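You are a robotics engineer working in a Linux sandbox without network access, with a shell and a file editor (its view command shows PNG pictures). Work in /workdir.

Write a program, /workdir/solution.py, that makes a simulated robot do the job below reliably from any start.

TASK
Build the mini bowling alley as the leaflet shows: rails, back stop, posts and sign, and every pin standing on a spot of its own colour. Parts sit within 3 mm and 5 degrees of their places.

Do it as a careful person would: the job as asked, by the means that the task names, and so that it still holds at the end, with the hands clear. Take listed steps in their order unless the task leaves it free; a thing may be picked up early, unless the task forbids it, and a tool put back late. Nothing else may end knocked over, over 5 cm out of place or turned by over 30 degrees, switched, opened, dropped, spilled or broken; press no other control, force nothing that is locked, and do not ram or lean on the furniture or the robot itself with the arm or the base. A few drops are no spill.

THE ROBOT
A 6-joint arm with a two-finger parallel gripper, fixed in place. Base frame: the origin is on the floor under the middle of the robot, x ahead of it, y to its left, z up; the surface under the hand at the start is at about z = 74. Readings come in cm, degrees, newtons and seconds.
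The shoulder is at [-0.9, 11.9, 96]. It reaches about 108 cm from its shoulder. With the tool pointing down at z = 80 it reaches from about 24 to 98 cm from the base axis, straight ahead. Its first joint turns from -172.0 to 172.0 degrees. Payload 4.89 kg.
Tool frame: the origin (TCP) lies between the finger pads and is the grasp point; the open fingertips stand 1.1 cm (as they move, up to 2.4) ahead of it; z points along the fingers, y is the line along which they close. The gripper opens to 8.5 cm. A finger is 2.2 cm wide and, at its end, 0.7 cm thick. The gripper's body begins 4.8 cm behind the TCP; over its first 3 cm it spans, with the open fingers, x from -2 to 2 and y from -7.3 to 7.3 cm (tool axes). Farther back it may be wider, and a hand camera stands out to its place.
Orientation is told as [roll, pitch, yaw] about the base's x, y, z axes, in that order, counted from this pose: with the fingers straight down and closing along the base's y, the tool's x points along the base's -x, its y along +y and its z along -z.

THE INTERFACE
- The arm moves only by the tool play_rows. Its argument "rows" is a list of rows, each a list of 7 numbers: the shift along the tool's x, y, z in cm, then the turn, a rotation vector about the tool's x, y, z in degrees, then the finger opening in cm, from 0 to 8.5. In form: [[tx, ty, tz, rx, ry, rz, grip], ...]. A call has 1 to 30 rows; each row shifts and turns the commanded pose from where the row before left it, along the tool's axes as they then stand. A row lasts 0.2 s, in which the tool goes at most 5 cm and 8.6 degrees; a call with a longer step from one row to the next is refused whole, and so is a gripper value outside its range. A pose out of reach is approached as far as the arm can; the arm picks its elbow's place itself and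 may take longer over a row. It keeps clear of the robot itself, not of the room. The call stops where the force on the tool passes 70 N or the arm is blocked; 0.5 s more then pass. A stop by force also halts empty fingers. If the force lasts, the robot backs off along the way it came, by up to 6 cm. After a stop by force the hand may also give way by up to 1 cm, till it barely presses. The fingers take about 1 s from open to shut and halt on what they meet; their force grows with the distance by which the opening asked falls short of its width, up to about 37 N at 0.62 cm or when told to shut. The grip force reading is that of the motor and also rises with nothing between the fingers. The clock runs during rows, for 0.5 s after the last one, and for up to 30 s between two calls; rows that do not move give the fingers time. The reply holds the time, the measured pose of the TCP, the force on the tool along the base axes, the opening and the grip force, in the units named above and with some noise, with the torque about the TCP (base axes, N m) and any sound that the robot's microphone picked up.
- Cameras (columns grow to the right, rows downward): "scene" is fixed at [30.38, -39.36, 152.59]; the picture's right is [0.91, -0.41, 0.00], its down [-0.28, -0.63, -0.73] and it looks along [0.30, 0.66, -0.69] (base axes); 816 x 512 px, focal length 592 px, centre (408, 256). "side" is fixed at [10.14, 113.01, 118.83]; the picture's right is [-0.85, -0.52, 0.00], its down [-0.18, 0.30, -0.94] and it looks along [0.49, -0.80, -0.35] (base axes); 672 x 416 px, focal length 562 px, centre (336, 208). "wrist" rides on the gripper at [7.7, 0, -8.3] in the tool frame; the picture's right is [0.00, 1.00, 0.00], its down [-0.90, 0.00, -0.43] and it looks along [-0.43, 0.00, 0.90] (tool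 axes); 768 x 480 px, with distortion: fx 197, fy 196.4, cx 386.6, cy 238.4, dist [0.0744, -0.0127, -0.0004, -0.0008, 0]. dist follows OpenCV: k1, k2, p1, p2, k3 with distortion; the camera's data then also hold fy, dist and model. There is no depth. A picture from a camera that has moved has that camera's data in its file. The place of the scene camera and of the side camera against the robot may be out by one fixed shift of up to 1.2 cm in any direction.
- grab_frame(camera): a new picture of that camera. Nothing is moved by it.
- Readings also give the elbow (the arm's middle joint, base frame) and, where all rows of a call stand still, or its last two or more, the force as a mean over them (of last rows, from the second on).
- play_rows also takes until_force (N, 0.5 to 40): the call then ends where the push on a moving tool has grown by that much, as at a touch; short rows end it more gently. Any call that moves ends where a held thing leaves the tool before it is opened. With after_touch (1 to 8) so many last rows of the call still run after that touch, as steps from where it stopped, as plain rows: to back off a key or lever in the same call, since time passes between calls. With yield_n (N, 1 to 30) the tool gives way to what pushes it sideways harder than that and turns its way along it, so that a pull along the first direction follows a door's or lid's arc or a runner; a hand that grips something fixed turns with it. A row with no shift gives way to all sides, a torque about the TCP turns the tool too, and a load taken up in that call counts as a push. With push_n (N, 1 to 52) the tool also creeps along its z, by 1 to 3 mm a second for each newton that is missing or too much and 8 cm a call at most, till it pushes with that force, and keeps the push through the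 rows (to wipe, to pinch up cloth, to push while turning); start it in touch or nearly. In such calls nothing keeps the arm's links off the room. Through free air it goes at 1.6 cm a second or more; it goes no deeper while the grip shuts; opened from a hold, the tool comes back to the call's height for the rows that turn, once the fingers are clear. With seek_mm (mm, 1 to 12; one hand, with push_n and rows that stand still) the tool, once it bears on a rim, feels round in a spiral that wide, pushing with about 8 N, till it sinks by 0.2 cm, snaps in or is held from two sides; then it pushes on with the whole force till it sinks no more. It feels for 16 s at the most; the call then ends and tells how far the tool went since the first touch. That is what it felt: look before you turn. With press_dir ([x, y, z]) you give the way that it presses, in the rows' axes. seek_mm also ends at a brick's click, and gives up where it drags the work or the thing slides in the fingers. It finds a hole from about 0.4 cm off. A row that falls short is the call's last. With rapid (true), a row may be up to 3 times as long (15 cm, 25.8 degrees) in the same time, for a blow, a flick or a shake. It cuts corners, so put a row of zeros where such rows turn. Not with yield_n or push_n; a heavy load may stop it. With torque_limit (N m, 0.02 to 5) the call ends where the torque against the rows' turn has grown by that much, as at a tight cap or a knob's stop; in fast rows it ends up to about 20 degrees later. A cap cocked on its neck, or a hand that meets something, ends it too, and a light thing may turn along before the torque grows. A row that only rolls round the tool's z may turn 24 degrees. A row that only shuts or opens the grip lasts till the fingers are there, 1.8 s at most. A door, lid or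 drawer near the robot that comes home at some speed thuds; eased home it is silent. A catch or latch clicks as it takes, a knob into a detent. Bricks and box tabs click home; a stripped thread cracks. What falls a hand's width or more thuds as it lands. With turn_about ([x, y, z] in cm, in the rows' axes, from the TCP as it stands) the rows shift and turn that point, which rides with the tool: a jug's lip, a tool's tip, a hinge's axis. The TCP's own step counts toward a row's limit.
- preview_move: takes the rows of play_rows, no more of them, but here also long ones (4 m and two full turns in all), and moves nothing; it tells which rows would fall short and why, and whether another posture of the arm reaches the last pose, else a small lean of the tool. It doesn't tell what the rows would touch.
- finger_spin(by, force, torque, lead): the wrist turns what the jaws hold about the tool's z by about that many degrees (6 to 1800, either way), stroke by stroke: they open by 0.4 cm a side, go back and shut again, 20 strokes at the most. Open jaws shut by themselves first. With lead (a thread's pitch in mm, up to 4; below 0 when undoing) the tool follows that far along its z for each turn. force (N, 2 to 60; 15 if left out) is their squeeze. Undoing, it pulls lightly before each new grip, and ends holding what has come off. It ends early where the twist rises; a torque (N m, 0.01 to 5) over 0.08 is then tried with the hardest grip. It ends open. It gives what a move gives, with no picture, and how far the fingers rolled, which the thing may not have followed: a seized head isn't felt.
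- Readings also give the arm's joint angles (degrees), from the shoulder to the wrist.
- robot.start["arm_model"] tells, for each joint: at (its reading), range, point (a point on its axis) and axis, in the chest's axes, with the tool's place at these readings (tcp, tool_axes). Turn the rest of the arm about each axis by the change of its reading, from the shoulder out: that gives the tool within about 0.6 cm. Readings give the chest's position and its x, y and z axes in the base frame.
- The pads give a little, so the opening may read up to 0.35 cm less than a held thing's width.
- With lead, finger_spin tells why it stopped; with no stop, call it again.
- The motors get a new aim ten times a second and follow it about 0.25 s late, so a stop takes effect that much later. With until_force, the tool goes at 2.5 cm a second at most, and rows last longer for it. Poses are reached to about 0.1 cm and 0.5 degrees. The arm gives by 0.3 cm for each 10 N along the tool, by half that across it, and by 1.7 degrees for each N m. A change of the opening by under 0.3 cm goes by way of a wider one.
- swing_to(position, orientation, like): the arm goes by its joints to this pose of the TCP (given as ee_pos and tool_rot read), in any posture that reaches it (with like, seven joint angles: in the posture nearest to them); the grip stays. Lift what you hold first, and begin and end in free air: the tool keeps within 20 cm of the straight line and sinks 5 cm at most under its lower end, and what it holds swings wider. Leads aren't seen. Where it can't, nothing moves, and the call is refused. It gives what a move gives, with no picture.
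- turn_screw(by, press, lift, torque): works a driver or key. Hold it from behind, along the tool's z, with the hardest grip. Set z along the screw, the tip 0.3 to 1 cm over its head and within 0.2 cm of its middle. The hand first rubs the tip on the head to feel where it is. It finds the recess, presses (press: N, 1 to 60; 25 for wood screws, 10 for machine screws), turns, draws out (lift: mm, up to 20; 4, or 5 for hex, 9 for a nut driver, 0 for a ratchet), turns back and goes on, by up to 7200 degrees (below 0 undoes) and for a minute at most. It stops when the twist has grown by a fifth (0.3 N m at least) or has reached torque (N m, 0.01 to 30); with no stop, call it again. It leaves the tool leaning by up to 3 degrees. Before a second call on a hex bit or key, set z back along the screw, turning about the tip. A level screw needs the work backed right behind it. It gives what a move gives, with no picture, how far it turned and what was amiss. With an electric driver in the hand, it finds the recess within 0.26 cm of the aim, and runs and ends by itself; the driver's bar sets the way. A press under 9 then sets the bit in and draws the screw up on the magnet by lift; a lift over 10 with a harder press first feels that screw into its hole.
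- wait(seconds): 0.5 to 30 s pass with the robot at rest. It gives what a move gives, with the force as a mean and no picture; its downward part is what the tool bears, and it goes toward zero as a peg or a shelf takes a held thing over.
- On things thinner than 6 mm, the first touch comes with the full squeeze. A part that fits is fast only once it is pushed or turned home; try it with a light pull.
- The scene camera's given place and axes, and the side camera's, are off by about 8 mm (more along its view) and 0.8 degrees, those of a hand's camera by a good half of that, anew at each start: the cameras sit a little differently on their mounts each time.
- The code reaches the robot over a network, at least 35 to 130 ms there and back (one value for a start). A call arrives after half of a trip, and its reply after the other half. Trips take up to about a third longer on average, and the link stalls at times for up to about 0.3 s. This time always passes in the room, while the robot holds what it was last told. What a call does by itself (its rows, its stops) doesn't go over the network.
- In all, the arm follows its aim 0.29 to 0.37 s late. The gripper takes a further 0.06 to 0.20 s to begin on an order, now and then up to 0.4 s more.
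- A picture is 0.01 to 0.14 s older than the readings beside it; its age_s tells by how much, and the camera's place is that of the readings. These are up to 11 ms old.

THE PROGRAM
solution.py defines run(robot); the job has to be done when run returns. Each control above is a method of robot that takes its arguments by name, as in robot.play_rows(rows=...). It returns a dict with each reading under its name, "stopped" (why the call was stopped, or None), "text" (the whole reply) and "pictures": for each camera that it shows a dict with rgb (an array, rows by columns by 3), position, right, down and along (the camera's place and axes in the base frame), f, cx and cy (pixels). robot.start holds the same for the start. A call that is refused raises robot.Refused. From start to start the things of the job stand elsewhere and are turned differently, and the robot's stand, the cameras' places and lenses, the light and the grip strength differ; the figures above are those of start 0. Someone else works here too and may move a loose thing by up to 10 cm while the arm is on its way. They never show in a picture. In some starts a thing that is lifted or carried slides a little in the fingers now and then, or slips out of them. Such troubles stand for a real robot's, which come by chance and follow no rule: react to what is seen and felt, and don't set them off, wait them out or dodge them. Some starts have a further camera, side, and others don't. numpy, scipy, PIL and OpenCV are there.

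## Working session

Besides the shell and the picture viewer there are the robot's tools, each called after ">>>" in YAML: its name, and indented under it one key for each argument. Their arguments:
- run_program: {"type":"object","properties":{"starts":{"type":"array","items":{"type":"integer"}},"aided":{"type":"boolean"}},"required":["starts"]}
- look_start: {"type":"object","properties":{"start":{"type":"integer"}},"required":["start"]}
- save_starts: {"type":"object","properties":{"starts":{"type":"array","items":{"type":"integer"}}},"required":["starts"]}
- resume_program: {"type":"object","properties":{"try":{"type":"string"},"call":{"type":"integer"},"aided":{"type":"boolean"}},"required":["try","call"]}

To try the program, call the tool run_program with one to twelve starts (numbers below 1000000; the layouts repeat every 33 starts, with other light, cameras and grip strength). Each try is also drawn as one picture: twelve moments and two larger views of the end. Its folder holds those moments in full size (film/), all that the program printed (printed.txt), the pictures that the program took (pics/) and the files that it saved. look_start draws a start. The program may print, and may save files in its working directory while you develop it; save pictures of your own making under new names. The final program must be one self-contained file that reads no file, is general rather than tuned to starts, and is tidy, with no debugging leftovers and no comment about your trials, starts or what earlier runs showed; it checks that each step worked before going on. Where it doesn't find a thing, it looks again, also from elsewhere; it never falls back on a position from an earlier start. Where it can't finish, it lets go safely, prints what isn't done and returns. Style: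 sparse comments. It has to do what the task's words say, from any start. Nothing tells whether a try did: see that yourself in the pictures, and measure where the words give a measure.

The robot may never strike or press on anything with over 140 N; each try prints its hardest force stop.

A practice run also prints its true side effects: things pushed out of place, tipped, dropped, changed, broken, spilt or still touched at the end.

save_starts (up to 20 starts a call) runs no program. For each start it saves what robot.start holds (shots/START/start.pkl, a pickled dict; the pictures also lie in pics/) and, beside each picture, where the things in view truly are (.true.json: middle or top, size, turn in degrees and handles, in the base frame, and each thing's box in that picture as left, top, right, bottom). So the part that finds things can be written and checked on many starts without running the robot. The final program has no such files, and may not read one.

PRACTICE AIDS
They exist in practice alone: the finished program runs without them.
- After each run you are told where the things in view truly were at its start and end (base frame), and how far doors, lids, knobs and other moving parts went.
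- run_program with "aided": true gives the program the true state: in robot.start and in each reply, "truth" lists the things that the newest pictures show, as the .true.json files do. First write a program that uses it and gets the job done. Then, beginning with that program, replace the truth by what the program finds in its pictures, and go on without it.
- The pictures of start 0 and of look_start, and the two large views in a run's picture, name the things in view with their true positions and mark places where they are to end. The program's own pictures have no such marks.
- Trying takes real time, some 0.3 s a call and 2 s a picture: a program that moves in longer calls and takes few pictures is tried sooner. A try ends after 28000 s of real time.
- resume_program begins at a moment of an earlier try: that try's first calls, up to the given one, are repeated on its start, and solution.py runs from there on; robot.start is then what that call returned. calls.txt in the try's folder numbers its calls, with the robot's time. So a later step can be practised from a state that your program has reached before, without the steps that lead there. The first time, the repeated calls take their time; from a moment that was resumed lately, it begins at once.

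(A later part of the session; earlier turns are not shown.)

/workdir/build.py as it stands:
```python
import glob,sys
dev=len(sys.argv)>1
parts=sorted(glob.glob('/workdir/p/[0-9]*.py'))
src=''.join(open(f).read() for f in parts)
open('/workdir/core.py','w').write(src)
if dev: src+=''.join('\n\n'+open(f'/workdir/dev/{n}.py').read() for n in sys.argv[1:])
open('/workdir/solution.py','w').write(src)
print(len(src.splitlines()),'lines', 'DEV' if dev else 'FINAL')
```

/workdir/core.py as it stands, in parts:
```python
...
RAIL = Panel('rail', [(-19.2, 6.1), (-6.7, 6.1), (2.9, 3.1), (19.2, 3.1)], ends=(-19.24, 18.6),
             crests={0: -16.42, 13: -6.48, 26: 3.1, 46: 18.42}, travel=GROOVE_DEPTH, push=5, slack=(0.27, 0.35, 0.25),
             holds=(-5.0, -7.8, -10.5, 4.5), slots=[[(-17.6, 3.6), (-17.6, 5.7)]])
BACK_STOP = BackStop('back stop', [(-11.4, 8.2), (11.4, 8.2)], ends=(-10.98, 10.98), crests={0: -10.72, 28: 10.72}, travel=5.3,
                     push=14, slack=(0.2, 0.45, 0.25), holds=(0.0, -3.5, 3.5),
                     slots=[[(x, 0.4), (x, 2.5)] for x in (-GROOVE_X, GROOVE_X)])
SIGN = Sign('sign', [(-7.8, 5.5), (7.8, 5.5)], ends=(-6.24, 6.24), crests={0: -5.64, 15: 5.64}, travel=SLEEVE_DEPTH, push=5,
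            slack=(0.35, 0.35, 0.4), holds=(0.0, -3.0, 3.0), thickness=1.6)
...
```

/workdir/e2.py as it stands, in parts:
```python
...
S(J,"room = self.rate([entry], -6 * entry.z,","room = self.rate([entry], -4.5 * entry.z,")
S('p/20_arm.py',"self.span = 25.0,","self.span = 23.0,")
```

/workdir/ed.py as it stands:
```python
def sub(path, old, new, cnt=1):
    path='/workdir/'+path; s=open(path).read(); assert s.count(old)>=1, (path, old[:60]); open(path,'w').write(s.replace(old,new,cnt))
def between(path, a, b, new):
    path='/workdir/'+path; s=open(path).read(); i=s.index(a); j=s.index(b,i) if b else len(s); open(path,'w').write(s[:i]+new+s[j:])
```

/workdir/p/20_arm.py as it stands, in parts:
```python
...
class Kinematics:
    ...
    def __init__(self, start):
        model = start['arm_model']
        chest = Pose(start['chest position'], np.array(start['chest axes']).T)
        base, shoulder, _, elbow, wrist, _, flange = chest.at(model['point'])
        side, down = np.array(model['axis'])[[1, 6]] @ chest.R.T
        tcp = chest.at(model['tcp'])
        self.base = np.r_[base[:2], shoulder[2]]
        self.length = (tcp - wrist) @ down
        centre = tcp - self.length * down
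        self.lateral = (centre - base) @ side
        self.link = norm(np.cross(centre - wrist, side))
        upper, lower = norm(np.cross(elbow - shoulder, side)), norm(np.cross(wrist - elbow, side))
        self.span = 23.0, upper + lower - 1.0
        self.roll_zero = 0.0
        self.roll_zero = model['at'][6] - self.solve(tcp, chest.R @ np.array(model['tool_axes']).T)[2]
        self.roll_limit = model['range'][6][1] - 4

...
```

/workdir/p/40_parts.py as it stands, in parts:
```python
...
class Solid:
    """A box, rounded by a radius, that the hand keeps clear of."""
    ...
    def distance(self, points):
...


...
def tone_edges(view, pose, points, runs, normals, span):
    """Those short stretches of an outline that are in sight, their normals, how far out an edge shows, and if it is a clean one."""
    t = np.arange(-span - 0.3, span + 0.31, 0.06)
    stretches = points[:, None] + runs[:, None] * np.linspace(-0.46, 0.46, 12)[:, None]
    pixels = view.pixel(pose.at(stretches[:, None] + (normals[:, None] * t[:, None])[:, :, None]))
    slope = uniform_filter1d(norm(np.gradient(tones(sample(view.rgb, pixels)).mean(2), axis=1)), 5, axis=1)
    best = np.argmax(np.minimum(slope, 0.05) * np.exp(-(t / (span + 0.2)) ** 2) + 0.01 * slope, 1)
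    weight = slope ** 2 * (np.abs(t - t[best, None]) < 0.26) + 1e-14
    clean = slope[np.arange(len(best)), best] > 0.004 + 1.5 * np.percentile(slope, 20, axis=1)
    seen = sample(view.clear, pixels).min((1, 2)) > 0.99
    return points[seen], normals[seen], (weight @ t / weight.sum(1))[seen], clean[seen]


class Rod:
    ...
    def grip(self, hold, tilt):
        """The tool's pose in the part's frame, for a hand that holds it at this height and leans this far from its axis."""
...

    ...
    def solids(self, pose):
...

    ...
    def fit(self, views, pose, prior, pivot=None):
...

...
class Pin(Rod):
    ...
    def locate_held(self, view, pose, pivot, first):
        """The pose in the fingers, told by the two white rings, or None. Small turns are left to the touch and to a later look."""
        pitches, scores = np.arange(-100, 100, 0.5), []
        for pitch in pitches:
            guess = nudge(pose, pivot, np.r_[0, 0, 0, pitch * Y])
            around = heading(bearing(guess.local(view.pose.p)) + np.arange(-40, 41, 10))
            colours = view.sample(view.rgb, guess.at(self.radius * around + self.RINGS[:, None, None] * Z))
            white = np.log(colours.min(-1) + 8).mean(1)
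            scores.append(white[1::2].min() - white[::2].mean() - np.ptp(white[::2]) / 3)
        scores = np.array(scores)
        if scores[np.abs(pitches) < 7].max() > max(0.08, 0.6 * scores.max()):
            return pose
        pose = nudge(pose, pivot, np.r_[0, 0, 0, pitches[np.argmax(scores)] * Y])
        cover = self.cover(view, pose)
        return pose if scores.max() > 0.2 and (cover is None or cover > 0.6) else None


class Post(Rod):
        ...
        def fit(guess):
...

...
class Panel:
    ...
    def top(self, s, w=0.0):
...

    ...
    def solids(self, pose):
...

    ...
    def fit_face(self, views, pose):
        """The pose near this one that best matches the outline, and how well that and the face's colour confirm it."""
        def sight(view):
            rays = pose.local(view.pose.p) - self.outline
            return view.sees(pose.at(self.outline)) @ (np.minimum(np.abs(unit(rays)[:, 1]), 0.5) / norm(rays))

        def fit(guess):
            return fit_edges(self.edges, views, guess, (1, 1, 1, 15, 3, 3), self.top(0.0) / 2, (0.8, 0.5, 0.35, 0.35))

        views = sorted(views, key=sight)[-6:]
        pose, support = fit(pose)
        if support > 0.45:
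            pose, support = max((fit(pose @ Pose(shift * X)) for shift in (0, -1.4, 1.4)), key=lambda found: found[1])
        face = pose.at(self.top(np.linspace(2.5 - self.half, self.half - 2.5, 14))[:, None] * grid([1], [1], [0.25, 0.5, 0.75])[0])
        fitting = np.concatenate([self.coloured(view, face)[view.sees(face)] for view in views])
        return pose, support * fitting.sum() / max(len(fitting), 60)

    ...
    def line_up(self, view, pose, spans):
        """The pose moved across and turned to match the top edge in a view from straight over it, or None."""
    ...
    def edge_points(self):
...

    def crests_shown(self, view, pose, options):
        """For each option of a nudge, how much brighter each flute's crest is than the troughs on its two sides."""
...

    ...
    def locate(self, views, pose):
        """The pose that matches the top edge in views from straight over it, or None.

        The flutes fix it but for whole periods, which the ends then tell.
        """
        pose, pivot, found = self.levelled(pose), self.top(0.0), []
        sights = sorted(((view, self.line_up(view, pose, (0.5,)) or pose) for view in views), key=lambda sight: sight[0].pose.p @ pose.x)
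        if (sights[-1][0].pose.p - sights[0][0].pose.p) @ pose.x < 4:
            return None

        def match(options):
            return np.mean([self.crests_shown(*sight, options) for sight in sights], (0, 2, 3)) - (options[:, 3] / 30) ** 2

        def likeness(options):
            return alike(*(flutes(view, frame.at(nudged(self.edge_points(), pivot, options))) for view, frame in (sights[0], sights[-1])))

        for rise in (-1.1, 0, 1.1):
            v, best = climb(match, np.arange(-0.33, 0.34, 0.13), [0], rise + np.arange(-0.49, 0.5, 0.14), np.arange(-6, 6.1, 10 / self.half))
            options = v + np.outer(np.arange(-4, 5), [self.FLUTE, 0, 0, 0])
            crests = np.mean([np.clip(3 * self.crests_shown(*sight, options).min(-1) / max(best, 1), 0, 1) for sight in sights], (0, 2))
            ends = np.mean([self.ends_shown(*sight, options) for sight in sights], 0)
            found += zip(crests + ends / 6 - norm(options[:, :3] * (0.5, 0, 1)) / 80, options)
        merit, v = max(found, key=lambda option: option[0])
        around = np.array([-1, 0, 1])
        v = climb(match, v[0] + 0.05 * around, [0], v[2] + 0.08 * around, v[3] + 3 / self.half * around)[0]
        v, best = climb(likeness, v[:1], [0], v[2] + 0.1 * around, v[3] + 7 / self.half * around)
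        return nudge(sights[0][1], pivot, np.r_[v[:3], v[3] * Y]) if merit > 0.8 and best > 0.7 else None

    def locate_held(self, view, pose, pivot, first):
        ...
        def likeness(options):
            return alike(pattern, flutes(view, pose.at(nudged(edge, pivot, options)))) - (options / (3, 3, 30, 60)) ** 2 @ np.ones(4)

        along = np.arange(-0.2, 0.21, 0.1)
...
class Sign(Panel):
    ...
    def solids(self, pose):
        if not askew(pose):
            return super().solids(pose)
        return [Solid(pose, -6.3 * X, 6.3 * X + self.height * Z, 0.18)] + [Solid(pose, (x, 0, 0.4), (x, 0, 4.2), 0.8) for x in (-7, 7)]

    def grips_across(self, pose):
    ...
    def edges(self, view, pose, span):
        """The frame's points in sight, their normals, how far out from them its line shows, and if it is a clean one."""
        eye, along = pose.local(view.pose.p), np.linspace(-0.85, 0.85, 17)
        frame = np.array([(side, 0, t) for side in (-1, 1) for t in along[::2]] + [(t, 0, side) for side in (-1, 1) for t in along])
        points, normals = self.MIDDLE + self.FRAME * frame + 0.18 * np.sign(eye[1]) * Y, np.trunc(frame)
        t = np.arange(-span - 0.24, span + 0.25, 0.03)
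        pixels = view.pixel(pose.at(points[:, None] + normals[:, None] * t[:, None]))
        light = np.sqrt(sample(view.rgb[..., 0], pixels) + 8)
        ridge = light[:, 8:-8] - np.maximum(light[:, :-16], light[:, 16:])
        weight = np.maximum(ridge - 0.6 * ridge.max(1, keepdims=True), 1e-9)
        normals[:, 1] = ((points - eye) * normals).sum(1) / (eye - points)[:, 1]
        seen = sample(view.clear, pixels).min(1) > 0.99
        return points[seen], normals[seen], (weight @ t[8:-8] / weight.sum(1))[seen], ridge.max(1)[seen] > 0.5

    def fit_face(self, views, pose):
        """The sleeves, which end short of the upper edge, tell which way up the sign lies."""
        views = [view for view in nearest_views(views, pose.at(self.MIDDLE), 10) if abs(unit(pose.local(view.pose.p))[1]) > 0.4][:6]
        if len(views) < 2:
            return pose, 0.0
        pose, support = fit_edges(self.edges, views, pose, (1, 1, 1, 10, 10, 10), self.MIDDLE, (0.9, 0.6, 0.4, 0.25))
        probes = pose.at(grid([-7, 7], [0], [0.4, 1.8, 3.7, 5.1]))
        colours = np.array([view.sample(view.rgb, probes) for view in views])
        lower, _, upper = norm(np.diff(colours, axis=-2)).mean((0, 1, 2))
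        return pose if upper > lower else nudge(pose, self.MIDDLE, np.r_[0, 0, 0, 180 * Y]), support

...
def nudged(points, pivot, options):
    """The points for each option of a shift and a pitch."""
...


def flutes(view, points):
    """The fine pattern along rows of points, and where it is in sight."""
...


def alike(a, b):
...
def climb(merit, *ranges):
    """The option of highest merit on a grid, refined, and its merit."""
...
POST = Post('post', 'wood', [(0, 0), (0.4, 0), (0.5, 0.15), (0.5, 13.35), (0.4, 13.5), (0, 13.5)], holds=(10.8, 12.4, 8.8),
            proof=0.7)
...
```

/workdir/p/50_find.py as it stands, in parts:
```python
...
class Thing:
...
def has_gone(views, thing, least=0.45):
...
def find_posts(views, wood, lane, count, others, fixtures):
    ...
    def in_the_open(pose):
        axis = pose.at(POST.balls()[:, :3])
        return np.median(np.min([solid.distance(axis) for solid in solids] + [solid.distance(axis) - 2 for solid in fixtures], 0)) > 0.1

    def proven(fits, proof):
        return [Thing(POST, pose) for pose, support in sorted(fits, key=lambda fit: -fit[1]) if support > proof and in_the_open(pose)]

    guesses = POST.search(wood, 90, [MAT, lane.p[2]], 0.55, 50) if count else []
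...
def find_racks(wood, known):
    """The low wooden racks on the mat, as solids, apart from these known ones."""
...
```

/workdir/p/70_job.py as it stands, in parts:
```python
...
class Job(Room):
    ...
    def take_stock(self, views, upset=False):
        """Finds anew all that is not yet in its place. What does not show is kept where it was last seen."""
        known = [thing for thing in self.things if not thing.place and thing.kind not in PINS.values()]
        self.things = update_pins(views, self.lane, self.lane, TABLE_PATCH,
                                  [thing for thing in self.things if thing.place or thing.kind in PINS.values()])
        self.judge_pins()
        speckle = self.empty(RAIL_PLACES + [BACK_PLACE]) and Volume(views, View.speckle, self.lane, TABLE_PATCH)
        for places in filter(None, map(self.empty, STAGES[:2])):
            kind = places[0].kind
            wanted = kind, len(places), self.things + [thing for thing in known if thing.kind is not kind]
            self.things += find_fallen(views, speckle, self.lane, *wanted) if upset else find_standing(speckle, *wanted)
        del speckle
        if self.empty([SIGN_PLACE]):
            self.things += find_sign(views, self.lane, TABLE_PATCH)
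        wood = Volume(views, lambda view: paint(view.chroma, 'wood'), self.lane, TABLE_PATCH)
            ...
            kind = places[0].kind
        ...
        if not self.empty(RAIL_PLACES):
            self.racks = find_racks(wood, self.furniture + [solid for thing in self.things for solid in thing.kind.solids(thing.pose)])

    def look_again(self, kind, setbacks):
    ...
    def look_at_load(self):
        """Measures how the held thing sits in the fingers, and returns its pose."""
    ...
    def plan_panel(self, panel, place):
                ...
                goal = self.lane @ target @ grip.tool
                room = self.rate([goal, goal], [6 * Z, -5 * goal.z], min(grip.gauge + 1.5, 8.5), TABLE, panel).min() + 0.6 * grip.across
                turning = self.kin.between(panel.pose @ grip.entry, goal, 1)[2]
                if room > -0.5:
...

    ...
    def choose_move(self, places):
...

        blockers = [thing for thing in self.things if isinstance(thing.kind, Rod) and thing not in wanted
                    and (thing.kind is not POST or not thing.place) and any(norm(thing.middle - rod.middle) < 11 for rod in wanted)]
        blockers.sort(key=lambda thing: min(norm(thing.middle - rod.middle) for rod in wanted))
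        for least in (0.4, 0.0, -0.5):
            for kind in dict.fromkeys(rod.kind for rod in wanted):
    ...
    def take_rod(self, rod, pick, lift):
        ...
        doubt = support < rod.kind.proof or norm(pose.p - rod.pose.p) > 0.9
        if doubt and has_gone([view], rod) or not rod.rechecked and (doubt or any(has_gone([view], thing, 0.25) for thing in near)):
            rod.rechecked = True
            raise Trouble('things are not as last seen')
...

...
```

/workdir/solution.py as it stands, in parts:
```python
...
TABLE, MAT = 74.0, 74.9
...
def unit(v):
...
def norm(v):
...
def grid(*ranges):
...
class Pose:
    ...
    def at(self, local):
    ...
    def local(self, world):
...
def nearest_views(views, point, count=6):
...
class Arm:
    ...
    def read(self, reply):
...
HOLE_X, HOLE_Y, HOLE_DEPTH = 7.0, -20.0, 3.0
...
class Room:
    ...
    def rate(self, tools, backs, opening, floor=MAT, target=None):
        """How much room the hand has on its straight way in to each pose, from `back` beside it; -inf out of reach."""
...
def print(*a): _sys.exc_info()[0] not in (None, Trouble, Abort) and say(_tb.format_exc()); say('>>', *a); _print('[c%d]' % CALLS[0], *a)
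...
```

```bash
cd /workdir; sed -n 176,183p runs/043_start139/calls.txt | cut -c1-400; ls runs/043_start139 runs/043_start139/pics | head -20
```

```text
176 281.5 s grab_frame
177 287.2 s play_rows
178 289.8 s play_rows
179 290.7 s play_rows
180 292.0 s play_rows
181 293.1 s play_rows
182 295.5 s play_rows
183 297.5 s play_rows
runs/043_start139:
calls.txt
film
film.png
log.pkl
pics
printed.txt
solution.py
trace.txt

runs/043_start139/pics:
000_scene.json
000_scene.png
000_side.json
000_side.png
000_wrist.json
000_wrist.png
002_wrist.json
002_wrist.png
005_wrist.json
```

```bash
cd /workdir; cat > e21.py <<'EOF'
from ed import sub as S, between as B
f='p/70_job.py'
S(f,"""        load, shift = self.load if engaged else self.look_at_load(), 0.0
""","""        load, shift, slack = self.load if engaged else self.look_at_load(), 0.0, kind.slack[2]
""")
S(f,"""[2] > 0.33 and kind is not BACK_STOP:""","""[2] > slack + 0.08 and kind is not BACK_STOP:""")
S(f,"""            if height < 0.25 and (foot[:, 2].max() < 0.45 or attempt > 1):
""","""            if height < slack and (foot[:, 2].max() < slack + 0.2 or attempt > 1 or kind is SIGN):
""")
S(f,"""                riding = foot[0, 2] - foot[1, 2]
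                shift = shift + 0.15 * np.sign(riding) if abs(riding) > 0.4 and kind is RAIL else 0.1 * (attempt + 1) * (-1) ** attempt
""","""                riding = foot[0, 2] - foot[1, 2]
                if abs(riding) > 0.4 and kind is RAIL:
                    shift += 0.15 * np.sign(riding)
                else:
                    shift = 0.12 * (attempt // 2 + 1) * (-1) ** attempt
""")
EOF
python e21.py; python build.py log trace; grep -h "load sign" runs/04[0-4]_start*/trace.txt | awk '{for(i=1;i<=NF;i++) if($i=="at"){print}}' | grep -E " 9\.[0-9]+\]" | sed 's/.* at //' | cut -c1-70
```

```text
2295 lines DEV
[ -0.01 -20.04   9.41] e[-0.09 -0.   -0.  ] t0.2/0 dyaw 0.0
[  0.1  -19.98   9.51] e[ 0.02 -0.04  0.09] t0.1/0 dyaw -0.2
[ -0.   -19.95   9.49] e[ 0.    0.01 -0.05] t0.2/0 dyaw 0.2
[  0.3  -19.97   9.52] e[ 0.05 -0.04  0.04] t1.8/0 dyaw -0.0
[  0.04 -19.99   9.47] e[-0.02  0.04  0.06] t0.2/0 dyaw -0.0
[ -0.03 -19.93   9.52] e[-0.06 -0.02  0.09] t0.1/0 dyaw 0.2
[  0.04 -20.01   9.49] e[-0.01 -0.02  0.08] t0.1/0 dyaw -0.1
[  0.14 -19.97   9.59] e[-0.03  0.03  0.16] t0.3/0 dyaw 0.1
[  0.05 -20.05   9.57] e[0.07 0.   0.16] t0.3/0 dyaw 0.2
[  0.03 -20.05   9.44] e[0.03 0.02 0.  ] t0.1/0 dyaw 0.1
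[ -0.01 -19.98   9.48] e[-0.03 -0.04  0.06] t0.3/0 dyaw 0.2
[ -0.16 -20.43   9.37] e[-0.2  -0.4  -0.03] t1.2/1 dyaw 3.0
[  0.16 -20.08   9.76] e[ 0.11 -0.    0.15] t1.0/2 dyaw 0.0
[  0.34 -20.09   9.78] e[ 0.19 -0.01  0.08] t1.0/2 dyaw 0.0
[  0.51 -19.94   9.55] e[ 0.15 -0.05  0.13] t3.3/0 dyaw -0.1
[  0.14 -20.13   9.49] e[ 0.03 -0.06  0.08] t0.2/0 dyaw 0.2
[ -0.03 -20.05   9.52] e[-0.07 -0.03  0.02] t0.6/0 dyaw 0.3
```

>>> run_program:
  starts: [173,174,175]
  aided: true

```text
start 173: the program ran to its end; ended at 752 s after 442 calls; force stops 0; side effects: none; picture: runs/045_start173/film.png
truly, at the start (base frame, cm): side rail middle [71.8, 26.0, 78.2], turned -90.0 degrees; side rail middle [76.0, 26.0, 78.2], turned -90.0 degrees; back stop middle [65.0, -0.5, 79.3], turned 0.0 degrees; dowel post middle [60.0, -12.5, 81.6], turned -90.0 degrees; dowel post middle [66.0, -12.5, 81.6], turned -90.0 degrees; strike sign middle [65.7, -4.2, 77.6], turned 173.0 degrees; red bottle pin middle [51.7, 59.1, 79.1], turned 64.0 degrees; yellow bottle pin middle [70.2, 73.3, 75.5], turned 177.0 degrees; yellow bottle pin middle [57.4, 58.2, 79.1], turned 176.0 degrees; green bottle pin middle [46.8, 75.5, 75.5], turned 2.0 degrees; green bottle pin middle [65.1, 61.4, 79.1], turned -70.0 degrees; green bottle pin middle [71.7, 54.4, 79.1], turned -13.0 degrees; blue bottle pin middle [47.7, 51.7, 79.1], turned -11.0 degrees; blue bottle pin middle [52.5, 67.6, 79.1], turned 88.0 degrees; blue bottle pin middle [80.8, 55.3, 78.3], turned 130.0 degrees; blue bottle pin middle [60.4, 51.2, 79.1], turned -76.0 degrees
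truly, at the end (base frame, cm): side rail middle [47.6, 26.7, 78.4], turned -90.0 degrees; side rail middle [67.2, 26.7, 78.4], turned -90.0 degrees; back stop middle [57.5, 9.1, 80.4], turned 0.0 degrees; dowel post middle [64.5, 5.9, 83.0], turned -90.0 degrees; dowel post middle [50.5, 5.8, 83.0], turned 118.0 degrees; strike sign middle [57.5, 5.9, 88.5], turned 0.0 degrees; red bottle pin middle [57.3, 24.6, 80.5], turned 19.0 degrees; yellow bottle pin middle [59.6, 20.8, 80.5], turned 152.0 degrees; yellow bottle pin middle [55.2, 20.7, 80.5], turned 175.0 degrees; green bottle pin middle [61.9, 16.8, 80.5], turned 175.0 degrees; green bottle pin middle [52.9, 16.7, 80.5], turned -56.0 degrees; green bottle pin middle [57.4, 16.7, 80.5], turned 2.0 degrees; blue bottle pin middle [50.7, 12.9, 80.5], turned -116.0 degrees; blue bottle pin middle [59.6, 13.0, 80.5], turned -16.0 degrees; blue bottle pin middle [55.1, 12.9, 80.5], turned 11.0 degrees; blue bottle pin middle [64.2, 12.9, 80.5], turned -150.0 degrees
[c440] The bowling alley is built.
[c440] errors r0.20 r0.11 b0.06 p0.04 p0.06 s0.09 b0.03 b0.10 b0.11 b0.08 g0.12 g0.14 g0.07 y0.06 y0.08 r0.10

start 174: the program ran to its end; ended at 766 s after 463 calls; force stops 0; side effects: none; picture: runs/045_start174/film.png
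truly, at the start (base frame, cm): side rail middle [71.8, 16.0, 78.2], turned -90.0 degrees; side rail middle [76.0, 16.0, 78.2], turned -90.0 degrees; back stop middle [65.0, -10.5, 79.3], turned 0.0 degrees; dowel post middle [60.0, -22.5, 81.6], turned -90.0 degrees; dowel post middle [66.0, -22.5, 81.6], turned -90.0 degrees; strike sign middle [54.4, -30.5, 77.3], turned 40.0 degrees; red bottle pin middle [59.0, 50.5, 79.1], turned -1.0 degrees; yellow bottle pin middle [48.7, 63.8, 75.5], turned -143.0 degrees; yellow bottle pin middle [48.2, 45.0, 79.1], turned -112.0 degrees; green bottle pin middle [53.0, 50.9, 79.1], turned 163.0 degrees; green bottle pin middle [82.7, 52.5, 78.2], turned 100.0 degrees; green bottle pin middle [65.9, 62.6, 78.2], turned -48.0 degrees; blue bottle pin middle [60.8, 42.5, 79.1], turned -81.0 degrees; blue bottle pin middle [51.4, 70.2, 75.5], turned -16.0 degrees; blue bottle pin middle [72.3, 45.4, 79.1], turned -79.0 degrees; blue bottle pin middle [75.8, 53.7, 79.1], turned 111.0 degrees
truly, at the end (base frame, cm): side rail middle [47.6, 16.9, 78.4], turned -90.0 degrees; side rail middle [67.2, 16.9, 78.4], turned -90.0 degrees; back stop middle [57.4, -0.6, 80.4], turned 0.0 degrees; dowel post middle [64.4, -4.0, 83.0], turned -90.0 degrees; dowel post middle [50.4, -4.0, 83.0], turned 117.0 degrees; strike sign middle [57.4, -4.0, 88.5], turned 0.0 degrees; red bottle pin middle [57.3, 14.8, 80.5], turned -1.0 degrees; yellow bottle pin middle [59.6, 10.9, 80.5], turned -56.0 degrees; yellow bottle pin middle [55.1, 10.9, 80.5], turned -157.0 degrees; green bottle pin middle [52.9, 6.9, 80.5], turned -167.0 degrees; green bottle pin middle [61.9, 6.9, 80.5], turned 100.0 degrees; green bottle pin middle [57.5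, 7.0, 80.5], turned -77.0 degrees; blue bottle pin middle [59.7, 3.1, 80.5], turned -81.0 degrees; blue bottle pin middle [64.2, 3.0, 80.5], turned 71.0 degrees; blue bottle pin middle [50.6, 3.2, 80.5], turned 161.0 degrees; blue bottle pin middle [55.1, 3.1, 80.5], turned 111.0 degrees
[c461] The bowling alley is built.
[c461] errors r0.17 r0.15 b0.14 p0.03 p0.03 s0.03 b0.09 b0.07 b0.07 b0.15 g0.13 g0.11 g0.13 y0.06 y0.06 r0.10

start 175: the program ran to its end; ended at 1111 s after 691 calls; force stops 0; side effects: none; picture: runs/045_start175/film.png
truly, at the start (base frame, cm): side rail middle [71.8, -24.0, 78.2], turned -90.0 degrees; side rail middle [76.0, -24.0, 78.2], turned -90.0 degrees; back stop middle [65.0, -50.5, 79.3], turned 0.0 degrees; dowel post middle [60.0, -62.5, 81.6], turned -90.0 degrees; dowel post middle [66.0, -62.5, 81.6], turned -90.0 degrees; strike sign middle [64.3, -56.9, 77.6], turned 14.0 degrees; red bottle pin middle [51.5, 7.7, 79.1], turned -170.0 degrees; yellow bottle pin middle [59.0, 24.4, 78.2], turned 46.0 degrees; yellow bottle pin middle [40.6, 14.9, 75.5], turned 88.0 degrees; green bottle pin middle [57.9, 16.2, 79.1], turned 25.0 degrees; green bottle pin middle [66.7, 24.6, 78.2], turned 46.0 degrees; green bottle pin middle [82.0, 25.5, 75.5], turned -178.0 degrees; blue bottle pin middle [61.9, 3.2, 79.1], turned 100.0 degrees; blue bottle pin middle [39.7, 24.7, 78.2], turned 59.0 degrees; blue bottle pin middle [71.5, 15.9, 79.1], turned 134.0 degrees; blue bottle pin middle [91.2, 8.0, 78.2], turned 174.0 degrees
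truly, at the end (base frame, cm): side rail middle [47.4, -23.1, 78.4], turned -90.0 degrees; side rail middle [67.0, -23.2, 78.4], turned -90.0 degrees; back stop middle [57.2, -40.7, 80.4], turned 0.0 degrees; dowel post middle [50.3, -44.0, 83.0], turned 30.0 degrees; dowel post middle [64.3, -44.0, 83.0], turned 52.0 degrees; strike sign middle [57.3, -44.1, 88.5], turned 0.0 degrees; red bottle pin middle [57.3, -25.3, 80.5], turned -110.0 degrees; yellow bottle pin middle [55.0, -29.1, 80.5], turned 105.0 degrees; yellow bottle pin middle [59.4, -29.1, 80.5], turned 75.0 degrees; green bottle pin middle [52.7, -33.1, 80.5], turned 55.0 degrees; green bottle pin middle [57.1, -33.1, 80.5], turned 31.0 degrees; green bottle pin middle [61.8, -33.0, 80.5], turned 70.0 degrees; blue bottle pin middle [50.5, -37.0, 80.5], turned 100.0 degrees; blue bottle pin middle [63.9, -36.9, 80.5], turned 44.0 degrees; blue bottle pin middle [59.4, -37.0, 80.5], turned 149.0 degrees; blue bottle pin middle [55.0, -37.0, 80.5], turned 114.0 degrees
[c151] post: a move was stopped: stopped in row 27: the held thing left the tool; the commanded pose is now the measured one
[c213] post: it does not show where it was
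[c544] pin: a move was stopped: stopped in row 12: the held thing left the tool; the commanded pose is now the measured one
[c689] The bowling alley is built.
[c689] errors r0.20 r0.08 b0.10 p0.03 p0.03 s0.10 b0.11 b0.12 b0.17 b0.13 g0.13 g0.20 g0.05 y0.03 y0.11 r0.12
```

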